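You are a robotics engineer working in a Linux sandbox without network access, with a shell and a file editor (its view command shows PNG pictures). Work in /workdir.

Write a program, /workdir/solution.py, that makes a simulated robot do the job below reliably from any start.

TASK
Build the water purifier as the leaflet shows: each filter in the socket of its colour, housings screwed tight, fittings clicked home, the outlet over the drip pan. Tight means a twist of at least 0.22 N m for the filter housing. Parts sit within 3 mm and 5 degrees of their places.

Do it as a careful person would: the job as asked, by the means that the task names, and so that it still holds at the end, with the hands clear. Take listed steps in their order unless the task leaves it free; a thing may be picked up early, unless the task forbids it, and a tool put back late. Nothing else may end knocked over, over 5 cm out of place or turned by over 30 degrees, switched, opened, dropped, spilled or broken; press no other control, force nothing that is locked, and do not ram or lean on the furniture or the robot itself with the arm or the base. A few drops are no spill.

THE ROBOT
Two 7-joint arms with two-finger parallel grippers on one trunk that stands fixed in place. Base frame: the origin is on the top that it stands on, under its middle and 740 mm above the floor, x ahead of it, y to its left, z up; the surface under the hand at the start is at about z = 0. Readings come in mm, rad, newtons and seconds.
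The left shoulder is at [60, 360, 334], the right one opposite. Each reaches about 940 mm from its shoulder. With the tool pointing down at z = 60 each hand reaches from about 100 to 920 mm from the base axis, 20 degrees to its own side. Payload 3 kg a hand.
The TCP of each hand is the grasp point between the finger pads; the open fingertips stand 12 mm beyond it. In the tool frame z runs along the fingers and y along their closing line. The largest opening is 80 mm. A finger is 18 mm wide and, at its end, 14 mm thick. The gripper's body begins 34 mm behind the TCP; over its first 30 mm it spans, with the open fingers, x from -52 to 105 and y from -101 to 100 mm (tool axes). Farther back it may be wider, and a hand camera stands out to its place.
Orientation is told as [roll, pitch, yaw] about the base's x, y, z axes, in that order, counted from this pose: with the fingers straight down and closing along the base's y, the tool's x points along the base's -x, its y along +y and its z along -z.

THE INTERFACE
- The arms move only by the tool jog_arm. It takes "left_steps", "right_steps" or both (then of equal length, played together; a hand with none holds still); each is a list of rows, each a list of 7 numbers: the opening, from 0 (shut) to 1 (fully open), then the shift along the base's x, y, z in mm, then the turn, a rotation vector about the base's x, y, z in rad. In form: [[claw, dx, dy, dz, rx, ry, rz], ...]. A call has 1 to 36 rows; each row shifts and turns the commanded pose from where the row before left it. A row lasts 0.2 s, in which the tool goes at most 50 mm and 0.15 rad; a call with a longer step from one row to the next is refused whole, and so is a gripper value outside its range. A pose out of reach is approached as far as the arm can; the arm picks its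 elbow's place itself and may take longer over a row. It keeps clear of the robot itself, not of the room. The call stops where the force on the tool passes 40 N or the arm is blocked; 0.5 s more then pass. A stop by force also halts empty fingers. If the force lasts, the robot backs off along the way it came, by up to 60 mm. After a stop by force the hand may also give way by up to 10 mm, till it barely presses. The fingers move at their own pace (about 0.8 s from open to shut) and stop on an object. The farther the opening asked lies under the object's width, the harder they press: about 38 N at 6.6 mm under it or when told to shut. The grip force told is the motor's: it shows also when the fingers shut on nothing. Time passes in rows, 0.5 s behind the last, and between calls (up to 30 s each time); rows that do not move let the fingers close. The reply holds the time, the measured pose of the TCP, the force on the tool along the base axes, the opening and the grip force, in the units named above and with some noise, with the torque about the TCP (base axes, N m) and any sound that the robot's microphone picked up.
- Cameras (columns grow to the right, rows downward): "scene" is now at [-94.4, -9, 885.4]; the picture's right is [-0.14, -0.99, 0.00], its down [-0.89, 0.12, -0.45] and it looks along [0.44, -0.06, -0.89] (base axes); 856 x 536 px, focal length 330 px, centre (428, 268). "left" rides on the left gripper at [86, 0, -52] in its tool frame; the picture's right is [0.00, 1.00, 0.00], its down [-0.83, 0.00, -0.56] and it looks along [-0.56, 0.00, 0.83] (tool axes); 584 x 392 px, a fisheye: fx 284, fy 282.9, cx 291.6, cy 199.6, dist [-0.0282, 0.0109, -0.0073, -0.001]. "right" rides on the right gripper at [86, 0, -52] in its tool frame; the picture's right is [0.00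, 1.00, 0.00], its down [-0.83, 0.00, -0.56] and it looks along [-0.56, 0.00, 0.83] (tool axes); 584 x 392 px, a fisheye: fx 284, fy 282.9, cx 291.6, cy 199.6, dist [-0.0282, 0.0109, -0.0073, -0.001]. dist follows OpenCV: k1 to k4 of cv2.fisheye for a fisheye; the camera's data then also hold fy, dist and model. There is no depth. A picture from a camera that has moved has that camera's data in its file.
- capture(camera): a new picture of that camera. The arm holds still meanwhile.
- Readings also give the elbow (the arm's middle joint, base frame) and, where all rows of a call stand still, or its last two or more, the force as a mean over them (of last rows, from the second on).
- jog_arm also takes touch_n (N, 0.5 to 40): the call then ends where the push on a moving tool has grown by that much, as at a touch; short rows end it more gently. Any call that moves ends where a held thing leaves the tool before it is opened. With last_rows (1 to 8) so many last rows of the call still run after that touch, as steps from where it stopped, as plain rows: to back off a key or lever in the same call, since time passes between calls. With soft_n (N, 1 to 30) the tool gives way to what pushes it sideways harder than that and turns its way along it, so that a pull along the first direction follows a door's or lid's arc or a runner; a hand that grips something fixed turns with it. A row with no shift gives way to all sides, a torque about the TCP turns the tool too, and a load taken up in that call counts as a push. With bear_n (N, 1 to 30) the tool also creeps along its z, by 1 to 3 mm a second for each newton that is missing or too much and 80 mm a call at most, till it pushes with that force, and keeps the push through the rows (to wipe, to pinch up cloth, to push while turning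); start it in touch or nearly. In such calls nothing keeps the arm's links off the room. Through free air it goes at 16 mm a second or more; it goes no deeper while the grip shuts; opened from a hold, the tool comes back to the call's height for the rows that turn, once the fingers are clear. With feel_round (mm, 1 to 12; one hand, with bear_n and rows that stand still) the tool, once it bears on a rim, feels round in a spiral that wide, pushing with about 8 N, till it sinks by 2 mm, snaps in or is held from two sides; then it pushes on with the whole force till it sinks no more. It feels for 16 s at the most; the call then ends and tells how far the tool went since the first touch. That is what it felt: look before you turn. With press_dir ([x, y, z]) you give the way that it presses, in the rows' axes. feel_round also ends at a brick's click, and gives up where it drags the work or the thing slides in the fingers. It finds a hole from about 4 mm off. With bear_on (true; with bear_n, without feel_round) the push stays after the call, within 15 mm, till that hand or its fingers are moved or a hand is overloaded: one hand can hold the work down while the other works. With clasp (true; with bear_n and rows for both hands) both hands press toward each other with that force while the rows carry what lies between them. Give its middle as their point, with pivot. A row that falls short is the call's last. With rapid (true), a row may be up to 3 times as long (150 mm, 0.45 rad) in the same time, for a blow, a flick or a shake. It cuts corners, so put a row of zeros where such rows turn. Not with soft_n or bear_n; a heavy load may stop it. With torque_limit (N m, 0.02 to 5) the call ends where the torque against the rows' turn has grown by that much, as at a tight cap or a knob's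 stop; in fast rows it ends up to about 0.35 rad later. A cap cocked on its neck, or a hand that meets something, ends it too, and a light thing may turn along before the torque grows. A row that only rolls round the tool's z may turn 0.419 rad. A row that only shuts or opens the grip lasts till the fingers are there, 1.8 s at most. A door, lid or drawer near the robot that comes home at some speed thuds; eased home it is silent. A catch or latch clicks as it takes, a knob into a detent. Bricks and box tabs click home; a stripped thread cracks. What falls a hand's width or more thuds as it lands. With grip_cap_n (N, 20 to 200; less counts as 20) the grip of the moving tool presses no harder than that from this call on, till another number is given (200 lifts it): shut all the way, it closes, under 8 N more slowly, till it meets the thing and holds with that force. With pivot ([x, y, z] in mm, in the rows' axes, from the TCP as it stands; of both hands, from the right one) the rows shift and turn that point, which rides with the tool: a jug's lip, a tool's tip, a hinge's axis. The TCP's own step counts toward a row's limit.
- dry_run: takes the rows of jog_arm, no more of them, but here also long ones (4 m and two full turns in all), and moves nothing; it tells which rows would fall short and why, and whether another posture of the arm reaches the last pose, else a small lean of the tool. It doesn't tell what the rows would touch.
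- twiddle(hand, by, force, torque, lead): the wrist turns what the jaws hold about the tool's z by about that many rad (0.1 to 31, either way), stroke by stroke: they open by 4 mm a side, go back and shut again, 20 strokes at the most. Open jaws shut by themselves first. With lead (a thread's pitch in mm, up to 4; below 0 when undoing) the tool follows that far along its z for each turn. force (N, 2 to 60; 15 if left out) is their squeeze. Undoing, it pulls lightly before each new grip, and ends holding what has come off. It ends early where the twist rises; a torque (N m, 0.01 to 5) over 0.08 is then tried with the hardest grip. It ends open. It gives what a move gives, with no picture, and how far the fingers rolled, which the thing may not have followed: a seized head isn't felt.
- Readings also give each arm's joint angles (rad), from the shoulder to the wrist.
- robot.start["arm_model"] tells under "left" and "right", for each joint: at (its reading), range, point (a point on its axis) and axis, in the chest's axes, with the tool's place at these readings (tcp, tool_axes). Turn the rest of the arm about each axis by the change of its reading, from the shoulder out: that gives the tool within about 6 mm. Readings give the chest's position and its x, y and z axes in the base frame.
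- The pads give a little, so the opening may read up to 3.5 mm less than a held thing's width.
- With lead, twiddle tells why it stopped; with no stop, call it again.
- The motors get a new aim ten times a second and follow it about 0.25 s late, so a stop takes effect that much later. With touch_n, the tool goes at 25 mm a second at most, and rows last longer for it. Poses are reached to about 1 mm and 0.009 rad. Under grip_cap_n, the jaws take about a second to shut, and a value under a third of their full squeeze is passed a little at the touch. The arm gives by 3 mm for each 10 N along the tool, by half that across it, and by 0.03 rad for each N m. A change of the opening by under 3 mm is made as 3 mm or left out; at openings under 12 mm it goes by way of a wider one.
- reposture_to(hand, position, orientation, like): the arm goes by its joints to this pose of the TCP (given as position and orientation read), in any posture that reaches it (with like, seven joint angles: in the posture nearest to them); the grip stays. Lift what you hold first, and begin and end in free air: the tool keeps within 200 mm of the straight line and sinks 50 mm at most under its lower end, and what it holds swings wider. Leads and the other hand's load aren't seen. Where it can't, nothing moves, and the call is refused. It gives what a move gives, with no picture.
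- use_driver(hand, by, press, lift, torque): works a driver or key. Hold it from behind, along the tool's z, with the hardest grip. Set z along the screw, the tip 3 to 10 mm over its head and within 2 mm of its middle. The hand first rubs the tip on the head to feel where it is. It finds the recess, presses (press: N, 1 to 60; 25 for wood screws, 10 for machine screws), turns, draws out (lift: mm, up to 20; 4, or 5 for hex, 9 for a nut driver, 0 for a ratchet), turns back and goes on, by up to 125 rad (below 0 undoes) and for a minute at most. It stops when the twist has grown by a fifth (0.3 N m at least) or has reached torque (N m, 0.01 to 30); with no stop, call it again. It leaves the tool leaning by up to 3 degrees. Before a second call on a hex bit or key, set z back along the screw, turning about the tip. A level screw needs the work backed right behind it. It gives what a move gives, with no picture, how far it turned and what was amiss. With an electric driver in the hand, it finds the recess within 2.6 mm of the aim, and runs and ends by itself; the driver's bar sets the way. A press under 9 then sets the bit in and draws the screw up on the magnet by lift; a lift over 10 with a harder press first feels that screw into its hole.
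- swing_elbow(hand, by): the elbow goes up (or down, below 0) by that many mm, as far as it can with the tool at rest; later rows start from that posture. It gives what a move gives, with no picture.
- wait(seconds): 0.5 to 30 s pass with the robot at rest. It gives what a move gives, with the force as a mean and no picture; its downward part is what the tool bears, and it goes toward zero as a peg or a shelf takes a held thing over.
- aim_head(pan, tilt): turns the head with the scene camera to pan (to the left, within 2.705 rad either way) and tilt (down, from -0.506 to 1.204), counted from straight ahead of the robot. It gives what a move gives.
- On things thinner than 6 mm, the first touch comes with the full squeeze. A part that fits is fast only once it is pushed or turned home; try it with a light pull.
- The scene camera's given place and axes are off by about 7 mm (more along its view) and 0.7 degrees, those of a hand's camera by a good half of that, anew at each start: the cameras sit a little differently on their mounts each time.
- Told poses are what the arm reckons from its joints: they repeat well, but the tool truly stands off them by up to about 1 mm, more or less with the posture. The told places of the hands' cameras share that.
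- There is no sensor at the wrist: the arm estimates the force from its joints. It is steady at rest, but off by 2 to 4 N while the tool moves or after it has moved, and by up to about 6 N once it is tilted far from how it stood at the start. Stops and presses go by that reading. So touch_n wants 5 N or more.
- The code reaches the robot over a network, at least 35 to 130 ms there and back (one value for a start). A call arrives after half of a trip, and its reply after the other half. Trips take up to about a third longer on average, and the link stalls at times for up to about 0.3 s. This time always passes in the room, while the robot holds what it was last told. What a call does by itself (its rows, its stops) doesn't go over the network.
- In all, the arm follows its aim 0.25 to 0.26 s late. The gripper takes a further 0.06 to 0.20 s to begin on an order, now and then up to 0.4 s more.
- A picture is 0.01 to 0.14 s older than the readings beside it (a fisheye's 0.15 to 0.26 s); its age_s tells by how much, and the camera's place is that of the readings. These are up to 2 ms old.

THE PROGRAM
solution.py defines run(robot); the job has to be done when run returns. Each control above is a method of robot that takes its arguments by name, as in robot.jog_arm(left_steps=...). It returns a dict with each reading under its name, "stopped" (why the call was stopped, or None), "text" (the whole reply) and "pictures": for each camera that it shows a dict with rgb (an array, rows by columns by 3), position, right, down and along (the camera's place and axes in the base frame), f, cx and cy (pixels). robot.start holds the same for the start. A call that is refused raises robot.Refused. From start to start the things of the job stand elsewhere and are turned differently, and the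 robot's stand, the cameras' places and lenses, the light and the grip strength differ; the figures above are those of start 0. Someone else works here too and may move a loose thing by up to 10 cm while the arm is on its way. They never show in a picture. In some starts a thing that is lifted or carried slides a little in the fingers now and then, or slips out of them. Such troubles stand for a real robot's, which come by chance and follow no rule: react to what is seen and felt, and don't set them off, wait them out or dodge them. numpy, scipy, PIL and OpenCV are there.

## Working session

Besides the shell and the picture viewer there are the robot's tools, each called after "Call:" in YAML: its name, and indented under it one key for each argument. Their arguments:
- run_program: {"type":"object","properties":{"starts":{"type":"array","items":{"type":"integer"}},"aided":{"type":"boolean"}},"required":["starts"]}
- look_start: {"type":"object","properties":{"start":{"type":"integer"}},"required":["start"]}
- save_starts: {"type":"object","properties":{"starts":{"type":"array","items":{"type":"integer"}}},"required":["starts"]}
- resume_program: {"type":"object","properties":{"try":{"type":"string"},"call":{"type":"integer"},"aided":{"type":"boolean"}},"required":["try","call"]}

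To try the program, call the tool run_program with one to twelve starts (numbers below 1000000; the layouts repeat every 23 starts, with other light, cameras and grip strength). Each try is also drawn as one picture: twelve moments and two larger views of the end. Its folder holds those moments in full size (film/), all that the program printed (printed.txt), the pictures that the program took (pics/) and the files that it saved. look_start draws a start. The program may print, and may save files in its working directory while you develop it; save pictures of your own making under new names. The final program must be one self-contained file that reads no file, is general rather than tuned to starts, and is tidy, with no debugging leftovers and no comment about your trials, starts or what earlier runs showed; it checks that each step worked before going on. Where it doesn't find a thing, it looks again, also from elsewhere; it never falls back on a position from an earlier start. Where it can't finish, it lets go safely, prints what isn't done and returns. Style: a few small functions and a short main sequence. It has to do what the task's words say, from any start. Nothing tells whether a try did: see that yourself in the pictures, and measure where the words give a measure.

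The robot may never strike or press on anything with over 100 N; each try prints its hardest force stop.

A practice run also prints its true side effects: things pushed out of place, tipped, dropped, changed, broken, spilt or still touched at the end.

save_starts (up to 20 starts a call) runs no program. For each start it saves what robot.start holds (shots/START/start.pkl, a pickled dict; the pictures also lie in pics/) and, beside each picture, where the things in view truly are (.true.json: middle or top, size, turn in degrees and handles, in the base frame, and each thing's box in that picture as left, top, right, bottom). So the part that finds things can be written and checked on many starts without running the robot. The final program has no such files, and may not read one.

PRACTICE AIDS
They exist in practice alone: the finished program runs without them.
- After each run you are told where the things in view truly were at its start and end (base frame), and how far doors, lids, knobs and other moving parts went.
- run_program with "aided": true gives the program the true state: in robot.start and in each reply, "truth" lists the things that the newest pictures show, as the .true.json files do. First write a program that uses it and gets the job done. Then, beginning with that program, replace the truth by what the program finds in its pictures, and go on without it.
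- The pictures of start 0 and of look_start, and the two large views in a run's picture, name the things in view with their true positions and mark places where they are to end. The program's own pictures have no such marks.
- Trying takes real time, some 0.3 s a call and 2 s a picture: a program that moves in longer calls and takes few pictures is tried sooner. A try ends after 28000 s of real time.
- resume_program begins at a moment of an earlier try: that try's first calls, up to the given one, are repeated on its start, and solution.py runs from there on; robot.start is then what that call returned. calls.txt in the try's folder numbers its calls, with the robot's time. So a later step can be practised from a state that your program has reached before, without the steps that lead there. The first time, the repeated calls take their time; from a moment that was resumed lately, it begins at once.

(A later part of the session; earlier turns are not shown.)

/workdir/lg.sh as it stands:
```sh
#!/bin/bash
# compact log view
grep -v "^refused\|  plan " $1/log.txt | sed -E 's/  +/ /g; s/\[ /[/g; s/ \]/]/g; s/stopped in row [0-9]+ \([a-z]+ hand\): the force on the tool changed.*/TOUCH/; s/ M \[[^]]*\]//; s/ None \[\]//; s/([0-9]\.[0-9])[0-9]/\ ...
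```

Call:
run_program:
  starts: [96,97,101,107,108,113]
  aided: true

```text
start 96: the program ran to its end; ended at 1795 s after 943 calls; force stops 0; side effects: none; picture: runs/042_start96/film.png
truly, at the start (base frame, mm): purifier base middle [329.0, 246.0, 31.0], turned -89.0 degrees; gasket middle [246.0, 776.0, 4.0], turned 65.0 degrees; sediment filter middle [459.0, -132.0, 48.0], turned -170.0 degrees; gasket middle [150.0, 244.0, 4.0], turned 134.0 degrees; carbon filter middle [383.0, 491.0, 48.0], turned 166.0 degrees; gasket middle [338.0, 635.0, 4.0], turned -111.0 degrees; membrane filter middle [451.0, 548.0, 48.0], turned -141.0 degrees; gasket middle [274.0, -36.0, 4.0], turned -178.0 degrees; mineral filter middle [419.0, -188.0, 48.0], turned 94.0 degrees; drip pan middle [505.0, 40.0, 9.0], turned 168.0 degrees; drip grid middle [508.0, 261.0, 10.0], turned 132.0 degrees; filter housing middle [528.0, 491.0, 29.0], turned -93.0 degrees; filter housing middle [501.0, 154.0, 29.0], turned 159.0 degrees; filter housing middle [478.0, 356.0, 29.0], turned -92.0 degrees; filter housing middle [567.0, -154.0, 29.0], turned -56.0 degrees; pressure gauge middle [145.0, 59.0, 13.0], turned -162.0 degrees
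truly, at the end (base frame, mm): purifier base middle [326.0, 247.0, 31.0], turned -89.0 degrees; gasket middle [376.0, 293.0, 44.0], turned 64.0 degrees; sediment filter middle [375.0, 383.0, 88.0], turned -139.0 degrees; gasket middle [381.0, 113.0, 44.0], turned -164.0 degrees; carbon filter middle [377.0, 293.0, 88.0], turned 153.0 degrees; gasket middle [379.0, 204.0, 44.0], turned 160.0 degrees; membrane filter middle [379.0, 203.0, 88.0], turned -169.0 degrees; gasket middle [375.0, 384.0, 44.0], turned -86.0 degrees; mineral filter middle [381.0, 113.0, 88.0], turned 111.0 degrees; drip pan middle [269.0, 121.0, 49.0], turned 91.0 degrees; drip grid middle [269.0, 121.0, 54.0], turned 92.0 degrees; filter housing middle [377.0, 293.0, 99.0], turned 146.0 degrees; filter housing middle [379.0, 203.0, 99.0], turned 164.0 degrees; filter housing middle [381.0, 113.0, 98.0], turned 159.0 degrees; filter housing middle [375.0, 383.0, 98.0], turned 175.0 degrees; pressure gauge middle [265.0, 386.0, 53.0], turned 111.0 degrees

start 97: the program ran to its end; ended at 2551 s after 1425 calls; force stops 2, the hardest at 53 N; side effects: none; picture: runs/042_start97/film.png
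truly, at the start (base frame, mm): purifier base middle [335.0, 250.0, 31.0], turned -90.0 degrees; gasket middle [118.0, 467.0, 4.0], turned 131.0 degrees; sediment filter middle [184.0, 18.0, 48.0], turned -79.0 degrees; gasket middle [97.0, 134.0, 4.0], turned -117.0 degrees; carbon filter middle [383.0, 647.0, 48.0], turned 162.0 degrees; gasket middle [413.0, 764.0, 4.0], turned 101.0 degrees; membrane filter middle [183.0, 371.0, 48.0], turned -113.0 degrees; gasket middle [138.0, -122.0, 4.0], turned 11.0 degrees; mineral filter middle [317.0, -317.0, 48.0], turned -131.0 degrees; drip pan middle [306.0, -33.0, 9.0], turned 0.0 degrees; drip grid middle [492.0, 270.0, 10.0], turned 109.0 degrees; filter housing middle [304.0, 548.0, 29.0], turned 16.0 degrees; filter housing middle [509.0, 146.0, 29.0], turned 9.0 degrees; filter housing middle [562.0, 554.0, 29.0], turned 152.0 degrees; filter housing middle [420.0, -94.0, 29.0], turned -13.0 degrees; pressure gauge middle [225.0, -56.0, 13.0], turned 57.0 degrees
truly, at the end (base frame, mm): purifier base middle [332.0, 250.0, 31.0], turned -90.0 degrees; gasket middle [382.0, 114.0, 44.0], turned -17.0 degrees; sediment filter middle [385.0, 384.0, 88.0], turned 11.0 degrees; gasket middle [385.0, 384.0, 44.0], turned 89.0 degrees; carbon filter middle [384.0, 294.0, 88.0], turned 132.0 degrees; gasket middle [384.0, 294.0, 44.0], turned 84.0 degrees; membrane filter middle [384.0, 204.0, 88.0], turned -143.0 degrees; gasket middle [383.0, 204.0, 44.0], turned 13.0 degrees; mineral filter middle [383.0, 114.0, 88.0], turned -86.0 degrees; drip pan middle [271.0, 126.0, 49.0], turned -90.0 degrees; drip grid middle [270.0, 126.0, 54.0], turned -90.0 degrees; filter housing middle [383.0, 114.0, 98.0],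 turned 143.0 degrees; filter housing middle [384.0, 204.0, 98.0], turned -9.0 degrees; filter housing middle [384.0, 294.0, 99.0], turned 159.0 degrees; filter housing middle [385.0, 384.0, 99.0], turned -157.0 degrees; pressure gauge middle [275.0, 390.0, 53.0], turned -19.0 degrees

start 101: the program ran to its end; ended at 1687 s after 934 calls; force stops 0; side effects: none; picture: runs/042_start101/film.png
truly, at the start (base frame, mm): purifier base middle [367.0, 37.0, 31.0], turned -91.0 degrees; gasket middle [332.0, 353.0, 4.0], turned -17.0 degrees; sediment filter middle [309.0, -331.0, 48.0], turned 4.0 degrees; gasket middle [102.0, 37.0, 4.0], turned -144.0 degrees; carbon filter middle [84.0, 124.0, 48.0], turned -146.0 degrees; membrane filter middle [206.0, 359.0, 48.0], turned 13.0 degrees; gasket middle [434.0, -274.0, 4.0], turned 74.0 degrees; mineral filter middle [376.0, -370.0, 48.0], turned 113.0 degrees; drip pan middle [633.0, -247.0, 9.0], turned 106.0 degrees; drip grid middle [512.0, 0.0, 10.0], turned 87.0 degrees; filter housing middle [589.0, 330.0, 29.0], turned 153.0 degrees; filter housing middle [523.0, -399.0, 29.0], turned 66.0 degrees; filter housing middle [472.0, 297.0, 29.0], turned -59.0 degrees; filter housing middle [184.0, -194.0, 29.0], turned 179.0 degrees; pressure gauge middle [188.0, -451.0, 13.0], turned -156.0 degrees; flow knob middle [563.0, 470.0, 10.0], turned -13.0 degrees
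truly, at the end (base frame, mm): purifier base middle [366.0, 36.0, 31.0], turned -91.0 degrees; gasket middle [419.0, 80.0, 44.0], turned 166.0 degrees; sediment filter middle [420.0, 170.0, 88.0], turned -11.0 degrees; gasket middle [416.0, -99.0, 44.0], turned 91.0 degrees; carbon filter middle [419.0, 80.0, 88.0], turned 169.0 degrees; gasket middle [417.0, -10.0, 44.0], turned 114.0 degrees; membrane filter middle [417.0, -10.0, 88.0], turned 12.0 degrees; gasket middle [420.0, 171.0, 44.0], turned 75.0 degrees; mineral filter middle [416.0, -100.0, 88.0], turned 97.0 degrees; drip pan middle [304.0, -88.0, 49.0], turned 89.0 degrees; drip grid middle [303.0, -88.0, 54.0], turned -90.0 degrees; filter housing middle [416.0, -100.0, 99.0], turned 57.0 degrees; filter housing middle [419.0, 80.0, 98.0], turned 156.0 degrees; filter housing middle [417.0, -10.0, 98.0], turned 156.0 degrees; filter housing middle [420.0, 170.0, 98.0], turned 158.0 degrees; pressure gauge middle [310.0, 177.0, 53.0], turned 95.0 degrees

start 107: the program ran to its end; ended at 1920 s after 1041 calls; force stops 1, the hardest at 66 N; side effects: none; picture: runs/042_start107/film.png
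truly, at the start (base frame, mm): purifier base middle [325.0, 243.0, 31.0], turned -87.0 degrees; gasket middle [177.0, 691.0, 4.0], turned 37.0 degrees; sediment filter middle [391.0, -295.0, 48.0], turned 165.0 degrees; gasket middle [285.0, -183.0, 4.0], turned -24.0 degrees; carbon filter middle [504.0, 565.0, 48.0], turned -69.0 degrees; gasket middle [293.0, 568.0, 4.0], turned -94.0 degrees; membrane filter middle [389.0, 623.0, 48.0], turned 13.0 degrees; gasket middle [107.0, -138.0, 4.0], turned -58.0 degrees; mineral filter middle [185.0, -19.0, 48.0], turned -147.0 degrees; drip pan middle [461.0, -73.0, 9.0], turned -80.0 degrees; drip grid middle [493.0, 209.0, 10.0], turned 170.0 degrees; filter housing middle [383.0, 501.0, 29.0], turned 55.0 degrees; filter housing middle [616.0, -80.0, 29.0], turned -12.0 degrees; filter housing middle [618.0, 530.0, 29.0], turned 151.0 degrees; filter housing middle [285.0, -28.0, 29.0], turned -64.0 degrees; pressure gauge middle [385.0, -156.0, 13.0], turned -64.0 degrees
truly, at the end (base frame, mm): purifier base middle [325.0, 243.0, 31.0], turned -87.0 degrees; gasket middle [379.0, 201.0, 44.0], turned -75.0 degrees; sediment filter middle [371.0, 380.0, 88.0], turned 168.0 degrees; gasket middle [370.0, 380.0, 44.0], turned -5.0 degrees; carbon filter middle [375.0, 290.0, 88.0], turned -96.0 degrees; gasket middle [384.0, 110.0, 44.0], turned 55.0 degrees; membrane filter middle [379.0, 200.0, 88.0], turned -44.0 degrees; gasket middle [375.0, 290.0, 44.0], turned -69.0 degrees; mineral filter middle [384.0, 110.0, 88.0], turned -99.0 degrees; drip pan middle [271.0, 115.0, 49.0], turned -87.0 degrees; drip grid middle [271.0, 115.0, 54.0], turned 93.0 degrees; filter housing middle [384.0, 110.0, 98.0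], turned 115.0 degrees; filter housing middle [371.0, 380.0, 98.0], turned -168.0 degrees; filter housing middle [379.0, 200.0, 99.0], turned 157.0 degrees; filter housing middle [375.0, 290.0, 98.0], turned 161.0 degrees; pressure gauge middle [260.0, 380.0, 53.0], turned -91.0 degrees

start 108: the program ran to its end; ended at 2168 s after 1239 calls; force stops 0; side effects: none; picture: runs/042_start108/film.png
truly, at the start (base frame, mm): purifier base middle [335.0, -50.0, 31.0], turned -90.0 degrees; gasket middle [493.0, 130.0, 4.0], turned -135.0 degrees; sediment filter middle [167.0, 1.0, 48.0], turned 128.0 degrees; gasket middle [138.0, -226.0, 4.0], turned 123.0 degrees; carbon filter middle [309.0, 331.0, 48.0], turned -157.0 degrees; gasket middle [340.0, 506.0, 4.0], turned 23.0 degrees; membrane filter middle [107.0, 130.0, 48.0], turned -145.0 degrees; mineral filter middle [425.0, -286.0, 48.0], turned 85.0 degrees; drip pan middle [557.0, -386.0, 9.0], turned 27.0 degrees; drip grid middle [492.0, -83.0, 10.0], turned 110.0 degrees; filter housing middle [208.0, 417.0, 29.0], turned -57.0 degrees; filter housing middle [330.0, -323.0, 29.0], turned -164.0 degrees; filter housing middle [201.0, 239.0, 29.0], turned -167.0 degrees; filter housing middle [276.0, -593.0, 29.0], turned 97.0 degrees; pressure gauge middle [341.0, -462.0, 13.0], turned 164.0 degrees; flow knob middle [483.0, -264.0, 10.0], turned -71.0 degrees
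truly, at the end (base frame, mm): purifier base middle [335.0, -51.0, 31.0], turned -90.0 degrees; gasket middle [388.0, 84.0, 44.0], turned -108.0 degrees; sediment filter middle [387.0, 84.0, 88.0], turned -172.0 degrees; gasket middle [387.0, -97.0, 44.0], turned 74.0 degrees; carbon filter middle [387.0, -6.0, 88.0], turned 98.0 degrees; gasket middle [387.0, -5.0, 44.0], turned -143.0 degrees; membrane filter middle [387.0, -96.0, 88.0], turned -100.0 degrees; gasket middle [386.0, -185.0, 44.0], turned 178.0 degrees; mineral filter middle [386.0, -186.0, 88.0], turned 85.0 degrees; drip pan middle [274.0, -176.0, 49.0], turned 90.0 degrees; drip grid middle [273.0, -175.0, 54.0], turned -90.0 degrees; filter housing middle [386.0, -186.0, 99.0], turned -165.0 degrees; filter housing middle [387.0, -96.0, 98.0], turned 144.0 degrees; filter housing middle [387.0, 84.0, 98.0], turned 142.0 degrees; filter housing middle [387.0, -6.0, 98.0], turned 172.0 degrees; pressure gauge middle [277.0, 89.0, 53.0], turned -88.0 degrees

start 113: the program ran to its end; ended at 2071 s after 1160 calls; force stops 0; side effects: none; picture: runs/042_start113/film.png
truly, at the start (base frame, mm): purifier base middle [335.0, 250.0, 31.0], turned -90.0 degrees; gasket middle [388.0, 496.0, 4.0], turned 169.0 degrees; sediment filter middle [184.0, 310.0, 48.0], turned 109.0 degrees; gasket middle [339.0, -14.0, 4.0], turned 47.0 degrees; carbon filter middle [481.0, 494.0, 48.0], turned -18.0 degrees; gasket middle [144.0, 674.0, 4.0], turned 151.0 degrees; membrane filter middle [482.0, 242.0, 48.0], turned 121.0 degrees; gasket middle [588.0, -135.0, 4.0], turned 155.0 degrees; mineral filter middle [497.0, 118.0, 48.0], turned 55.0 degrees; drip pan middle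 [155.0, 0.0, 9.0], turned 100.0 degrees; drip grid middle [340.0, 778.0, 10.0], turned -86.0 degrees; filter housing middle [245.0, 774.0, 29.0], turned -178.0 degrees; filter housing middle [176.0, -208.0, 29.0], turned 19.0 degrees; filter housing middle [415.0, 644.0, 29.0], turned 180.0 degrees; filter housing middle [623.0, -21.0, 29.0], turned -48.0 degrees; pressure gauge middle [367.0, -295.0, 13.0], turned -101.0 degrees
truly, at the end (base frame, mm): purifier base middle [335.0, 250.0, 31.0], turned -90.0 degrees; gasket middle [387.0, 205.0, 44.0], turned 32.0 degrees; sediment filter middle [386.0, 385.0, 88.0], turned 19.0 degrees; gasket middle [387.0, 295.0, 44.0], turned 3.0 degrees; carbon filter middle [387.0, 295.0, 88.0], turned -34.0 degrees; gasket middle [387.0, 115.0, 44.0], turned -49.0 degrees; membrane filter middle [387.0, 205.0, 88.0], turned 151.0 degrees; gasket middle [386.0, 385.0, 44.0], turned 125.0 degrees; mineral filter middle [387.0, 115.0, 88.0], turned 71.0 degrees; drip pan middle [274.0, 125.0, 49.0], turned -90.0 degrees; drip grid middle [274.0, 125.0, 54.0], turned -90.0 degrees; filter housing middle [387.0, 295.0, 98.0], turned -142.0 degrees; filter housing middle [387.0, 115.0, 98.0], turned 128.0 degrees; filter housing middle [386.0, 385.0, 99.0], turned -138.0 degrees; filter housing middle [387.0, 205.0, 98.0], turned -8.0 degrees; pressure gauge middle [276.0, 390.0, 53.0], turned -116.0 degrees
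```

```bash
cd /workdir; ls src; wc -l src/*.py; cat dev.py; cat src/05_dev.py; for s in 97 107; do echo == $s; ./lg.sh runs/042_start$s 200 | grep -n -E "passed its limit|^!!" ; done
```

```text
00_head.py
05_dev.py
10_geom.py
20_arm.py
30_kit.py
35_view.py
40_plan.py
50_robot.py
60_fit.py
65_find.py
70_survey.py
75_search.py
80_choose.py
85_handle.py
88_seat.py
90_build.py
    25 src/00_head.py
    39 src/05_dev.py
   116 src/10_geom.py
   110 src/20_arm.py
   137 src/30_kit.py
   109 src/35_view.py
   130 src/40_plan.py
   188 src/50_robot.py
   217 src/60_fit.py
   141 src/65_find.py
   157 src/70_survey.py
   141 src/75_search.py
   125 src/80_choose.py
   179 src/85_handle.py
   140 src/88_seat.py
   192 src/90_build.py
  2146 total
import glob
for _f in sorted(glob.glob('/workdir/src/*.py')): exec(compile(open(_f).read(),_f,'exec'))
import pickle
from PIL import Image
np.set_printoptions(precision=2,suppress=True,linewidth=200)
import pickle
COUNT = [0]; TAG = []
import os
def log(*a, **k): print(*a, **k, flush=True, **({'file': open('log.txt', 'a')} if '/runs/' in os.getcwd() else {}))
def dump(cell, name, reply, balls):
    COUNT[0] += 1
    pickle.dump(dict(name=name, reply=reply, balls=balls, reading=cell.reading, tag=TAG[:], base=cell.base.pose, parts=[(p.pose, p.seat) for p in cell.parts],
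        loads={a.side: (cell.parts.index(a.load), a.held, a.hold) for a in cell.arms if a.load}, cams={n: (c.mount, c.woods) for n, c in cell.cameras.items()}), open(f'p{COUNT[0]:03d}.pkl', 'wb'))
OFFERS = []
def p6(T): return np.r_[T[:3, 3], np.degrees(rotvec(T))]
def save(cell, name='state.pkl'):
    pickle.dump(dict(middle=cell.middle, base=cell.base.pose, leaflet=cell.leaflet.pose, parts=[(p.pose, p.seat) for p in cell.parts],
                     cams={n: (c.mount, c.woods) for n, c in cell.cameras.items()}), open(name, 'wb'))
def load(cell, name):
    s = pickle.load(open(name, 'rb')); cell.middle = s['middle']; cell.base.pose = s['base']; cell.bounds.append(walls(cell.middle))
    cell.leaflet.pose = s['leaflet']; cell.parts = [Thing(k.shape, p, 3, k) for k, (p, _) in zip(KIT, s['parts'])]
    for p, (_, seat) in zip(cell.parts, s['parts']): p.seat = seat
    for n, (m, w) in s['cams'].items(): cell.cameras[n].mount, cell.cameras[n].woods = m, w
TRUTH = []
def off(cell, part):
    """estimate minus truth, where the truth is told"""
    T = [t for t in TRUTH if norm(t['centre'] - part.middle) < 30]
    return 'err ' + str((part.middle - min(T, key=lambda t: norm(t['centre'] - part.middle))['centre']).round(1)) if T else ''
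_dump = dump
def dump(cell, name, reply, balls):
    _dump(cell, name, reply, balls); TRUTH[:] = reply.get('truth') or []
def say(arm, tag, ref=None):
    r = arm.cell.reading; lines = [l for l in r['text'].split('\n') if not l.startswith(('left', 'right', 'time', 'chest', 'head ', 'stopped'))]
    log('   ', tag, 't%.0f' % r['time'], p6(inv(ref) @ arm.tool @ arm.held) if ref is not None else '', 'F', arm.read('force'), 'M', arm.read('moment'), 'gap', arm.read('finger_gap'), r['stopped'], lines)
def truth_at(cell, seat, reach=25):
    for t in TRUTH:
        c = apply(inv(cell.base.pose @ seat), np.array([t['centre']], float))[0]
        if norm(c[:2]) < reach and 'base' not in t['name']: log('    truth', t['name'], c, 'yaw', t['yaw'], 'tilt', t['tilt'], t['foot_top_z'])
def note(cell, name, arguments):
    r = cell.reading; lines = [l for l in r['text'].split('\n') if l.startswith('heard')]
    if lines or r['stopped'] and 'as much as was asked' not in r['stopped']: log('    *', name, 't%.0f' % r['time'], (r['stopped'] or '')[:150], lines)
def base_off(cell, near):
    T = [t for t in TRUTH if 'base' in t['name']]
    return 'true ' + str((np.array(T[0]['centre'][:2]) - cell.base.pose[:2, 3]).round(1)) + ' %.1f' % ((T[0]['yaw'] - np.degrees(rotvec(cell.base.pose)[2]) + 90) % 180 - 90) if T else ''
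== 97
63: * jog_arm t274 stopped in row 1 (right hand): the force on the tool passed its limit at 53 N (the readings are from after the stop); the commanded pose is now the me []
98:!! the gasket is not where it was t370
287: * jog_arm t1403 stopped in row 8 (right hand): the force on the tool passed its limit at 42 N (the readings are from after the stop); the commanded pose is now the me ['heard: snap']
288: push t1403 [-0.6 -0.4 0.1 -0.2 0.3 0.2] F [-1.1 0.2 2.9] gap 57.9 stopped in row 8 (right hand): the force on the tool passed its limit at 42 N (the readings are from after the stop); the commanded p
403:!! the drip pan does not go into its seat t1775
499:!! the outlet does not go into its seat t2085
503:!! the outlet is not where it was t2103
519:!! the outlet is not where it was t2236
== 107
35: * jog_arm t286 stopped in row 1 (left hand): the force on the tool passed its limit at 66 N (the readings are from after the stop); the commanded pose is now the mea []
```

```bash
cd /workdir; ls runs | tail -12; ls runs/042_start97
```

```text
038_start88
038_start90
038_start92
039_start84
040_start90
041_start83
042_start101
042_start107
042_start108
042_start113
042_start96
042_start97
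calls.txt
film
film.png
log.txt
p001.pkl
p002.pkl
p003.pkl
p004.pkl
p005.pkl
p006.pkl
p007.pkl
p008.pkl
p009.pkl
p010.pkl
p011.pkl
p012.pkl
p013.pkl
p014.pkl
p015.pkl
p016.pkl
p017.pkl
p018.pkl
p019.pkl
p020.pkl
p021.pkl
p022.pkl
p023.pkl
p024.pkl
p025.pkl
p026.pkl
p027.pkl
p028.pkl
p029.pkl
p030.pkl
p031.pkl
p032.pkl
p033.pkl
p034.pkl
p035.pkl
p036.pkl
p037.pkl
p038.pkl
p039.pkl
p040.pkl
p041.pkl
p042.pkl
p043.pkl
p044.pkl
p045.pkl
p046.pkl
p047.pkl
p048.pkl
p049.pkl
p050.pkl
p051.pkl
p052.pkl
p053.pkl
p054.pkl
p055.pkl
p056.pkl
p057.pkl
p058.pkl
p059.pkl
p060.pkl
p061.pkl
p062.pkl
p063.pkl
p064.pkl
p065.pkl
p066.pkl
p067.pkl
p068.pkl
p069.pkl
p070.pkl
p071.pkl
p072.pkl
p073.pkl
p074.pkl
p075.pkl
p076.pkl
p077.pkl
p078.pkl
p079.pkl
p080.pkl
p081.pkl
p082.pkl
p083.pkl
p084.pkl
p085.pkl
p086.pkl
p087.pkl
p088.pkl
p089.pkl
p090.pkl
p091.pkl
p092.pkl
p093.pkl
p094.pkl
p095.pkl
p096.pkl
p097.pkl
p098.pkl
p099.pkl
p100.pkl
p101.pkl
p102.pkl
p103.pkl
p104.pkl
p105.pkl
p106.pkl
p107.pkl
p108.pkl
p109.pkl
p110.pkl
p111.pkl
p112.pkl
p113.pkl
p114.pkl
p115.pkl
p116.pkl
p117.pkl
p118.pkl
p119.pkl
p120.pkl
p121.pkl
p122.pkl
p123.pkl
p124.pkl
p125.pkl
p126.pkl
p127.pkl
p128.pkl
p129.pkl
p130.pkl
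p131.pkl
p132.pkl
p133.pkl
p134.pkl
p135.pkl
p136.pkl
p137.pkl
p138.pkl
p139.pkl
p140.pkl
p141.pkl
p142.pkl
p143.pkl
p144.pkl
p145.pkl
p146.pkl
p147.pkl
p148.pkl
p149.pkl
p150.pkl
p151.pkl
p152.pkl
p153.pkl
p154.pkl
p155.pkl
p156.pkl
p157.pkl
p158.pkl
p159.pkl
p160.pkl
p161.pkl
p162.pkl
p163.pkl
p164.pkl
p165.pkl
p166.pkl
p167.pkl
p168.pkl
p169.pkl
p170.pkl
p171.pkl
p172.pkl
p173.pkl
p174.pkl
p175.pkl
p176.pkl
p177.pkl
p178.pkl
p179.pkl
p180.pkl
p181.pkl
p182.pkl
p183.pkl
p184.pkl
p185.pkl
p186.pkl
p187.pkl
p188.pkl
p189.pkl
p190.pkl
p191.pkl
p192.pkl
p193.pkl
pics
printed.txt
solution.py
state.pkl
survey.pkl
```

```bash
cd /workdir; ./lg.sh runs/042_start97 260 | sed -n 50,100p; echo ======; ./lg.sh runs/042_start107 260 | sed -n 20,50p
```

```text
 true [-0.4 -0.8] -0.0
 sits 0.6 [-2.7 -1.3 3.4 -0.5 -0.9 0.]
 hangs 0.9 [-0.3 0.2 14.1 9.1 -10.4 -45.7]
 free 0 [26.7 -0.0 43.1] [0.1 -2. 2.7]
 free 0 [26.7 0.0 43.0] [-0.9 -3.9 6.7]
 free 0 [26.7 0.0 42.9] [-1.4 -5.2 8.7]
 free 0 [26.7 0.1 42.8] [-2.4 -6.9 12.5]
 free 1 [26.9 0.1 42.8] [-1.7 -3.7 11.7]
 free 2 [27.0 0.1 42.8] [-0.7 -0.1 10.7]
 free 3 [27.1 0.1 42.7] [0.3 3.3 9.7]
 free 4 [27.5 0.0 42.4] [-0.9 5.7 9.4]
 free 4 [28.8 0.2 40.5] [-0.1 5. 7.]
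 free 4 [29.4 0.2 38.9] [-0.1 1.2 8.7]
 * jog_arm t274 stopped in row 1 (right hand): the force on the tool passed its limit at 53 N (the readings are from after the stop); the commanded pose is now the me []
 free 4 [31.4 -1.0 35.0] [-0.3 0. 0.4]
 free 4 [31.4 -0.5 34.9] [0.3 -0.1 1.6]
 free 4 [31.4 -0.4 34.9] [-0.9 -2.5 5.6]
 free 4 [31.4 -0.0 35.1] [-1.5 -3.8 7.5]
 free 4 [31.5 0.0 35.1] [-2.9 -6.2 11.6]
 free 5 [31.4 -0.0 35.1] [-2.4 -3.1 10.6]
 free 6 [31.5 0.3 35.1] [0.2 1.9 8.6]
 free 6 [31.3 0.4 35.0] [-1.3 -0.2 11.6]
 free 7 [31.3 0.2 34.9] [-0.9 2.5 10.5]
 free 8 [31.3 0.1 34.9] [0.2 6.1 9.1]
 free 8 [31.3 0.2 34.9] [-0.7 4.1 13.1]
 base 0.7 [0.4 -0.1 -0.1] true [-0.4 -0.8] -0.0
 sits 0.9 [0.5 -0.1 0.0 -0.0 0.6 0.]
 hangs 0.7 [2.6 0.6 8.5 -3.6 12.0 0.2]
 truth gasket [0.8 -0.4 4.5] yaw 84.0 tilt 0 [40.0, 48.0]
STEP gasket 3 t284
 take gasket left t284 grasp 8 w 4.8 lean 0 hover 90 open 19.8
 sight gasket [0.8] [-1.4 -0.9 0.1] err [-1.1 -0.9 0.1]
 gap 4.8 22.3 [0.3 0.3 0.3 0.1 0.0 0.0]
 lifted 4.8 21.8
 held 0.8 0.0 0.8 [-1.4 -0.7 0.3] [0.6 -1.1 -1.1] SLID fit err [-0.7 -0.4 0.9] pick err [0.1 0.4 -0.1]
 whole 0.3 n47 z138 [-2.6 -2.1] true [-0.4 -0.8] -0.0
 close 0.5 [-2.3 -1.9 0.5]
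 slip t319 [0.9 0.1 2.6 -0.2 -0.3 -0.0] F [-0.7 1.4 1.5] gap 4.8 None ['stops so far: 1, the hardest at 53 N']
 slip t320 [0.8 0.1 -0.1 -0.4 -0.4 -0.0] F [-2.3 -0.6 2.3] gap 4.8 None ['stops so far: 1, the hardest at 53 N']
 base 0.6 [1.7 -2.3 0.1] true [-0.4 -0.8] -0.0
 refind base 0.9 [0.0 -0. -0.1 -0.0 0. -0.]
 true [-0.4 -0.7] -0.0
 sits 0.7 [0.6 0.0 -1.1 0.2 -0.1 -0.]
 hangs 0.7 [0.6 0.1 -1.0 0.5 -0.7 44.9]
 truth gasket [0.7 -0.5 4.8] yaw 14.0 tilt 0 [40.0, 48.0]
STEP gasket 4 t345
 take gasket left t345 grasp 7 w 4.8 lean 52 hover 90 open 19.8
 sight gasket [0.3] [0. 0. 0.] err [-0.3 1. 0.]
!! the gasket is not where it was t370
 refind base 0.9 [-0.2 0.0 0. 0.0 -0.0 -0.0]
 true [-0.5 -1.] -0.0
======
 base 0.7 [1.4 -1.9 0.0] true [-0.7 0.1] 0.3
 refind base 0.9 [0.1 0.0 -0.1 -0.0 0.0 -0.0]
 true [-0.7 0.2] 0.4
 sits 0.8 [0.0 0.8 7.2 0.0 -2.4 0.]
 hangs 0.9 [-0.6 -0.2 13.9 3.1 11.5 44.3]
 free 0 [27. 0.1 39.6] [-0.6 -0.9 3.3]
 free 0 [27.1 0.2 38.9] [-0.9 -1.5 7.5]
 free 0 [27.1 0.1 35.5] [0. -0.7 0.1]
 free 0 [27.1 0.0 34.5] [0.4 -1.1 0.3]
 free 0 [27.1 0.0 34.4] [-1.9 -2.9 9.]
 free 0 [27.1 -0.0 34.4] [-1.7 -2.3 13.6]
 free 1 [27.2 -0.0 34.4] [-2.7 -5.7 14.6]
 free 2 [27.4 -0.2 34.4] [-3.3 -9.4 16.7]
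 free 3 [27.7 -0.2 34.5] [-0.1 -11.2 14.5]
 free 4 [27.7 -0.2 34.5] [-0.2 -10.9 14.5]
 * jog_arm t286 stopped in row 1 (left hand): the force on the tool passed its limit at 66 N (the readings are from after the stop); the commanded pose is now the mea []
 free 5 [29. 0.0 34.5] [-0.8 0. -0.5]
 free 5 [28.7 -0.1 34.4] [-1.9 -0.9 4.2]
 free 5 [28.7 -0.1 34.4] [-4.5 -2.3 13.2]
 free 6 [28.7 -0.2 34.5] [-4.2 -4.7 13.4]
 free 7 [29.6 -0.4 34.6] [-3.7 -6.9 13.5]
 free 8 [29.6 -0.4 34.5] [-1.8 -8.5 13.]
 base 0.8 [-1.6 -1.5 0.0] true [-0.7 0.2] 0.4
 refind base 0.9 [-0.0 -0.0 0.0 -0.0 -0.0 0.0]
 true [-0.6 0.1] 0.3
 sits 0.7 [-0.5 0.0 -0.2 0.3 1.2 0.]
 hangs 0.7 [-0.9 0.1 2.0 -11.9 1.4 -179.5]
 truth gasket [0.1 -0.4 4.6] yaw -5.0 tilt 0 [40.0, 48.0]
STEP gasket 2 t313
 take gasket left t313 grasp 8 w 4.8 lean 0 hover 90 open 19.8
 sight gasket [0.8] [-1.6 -0.0 0.1] err [-1.1 0.6 0.]
```

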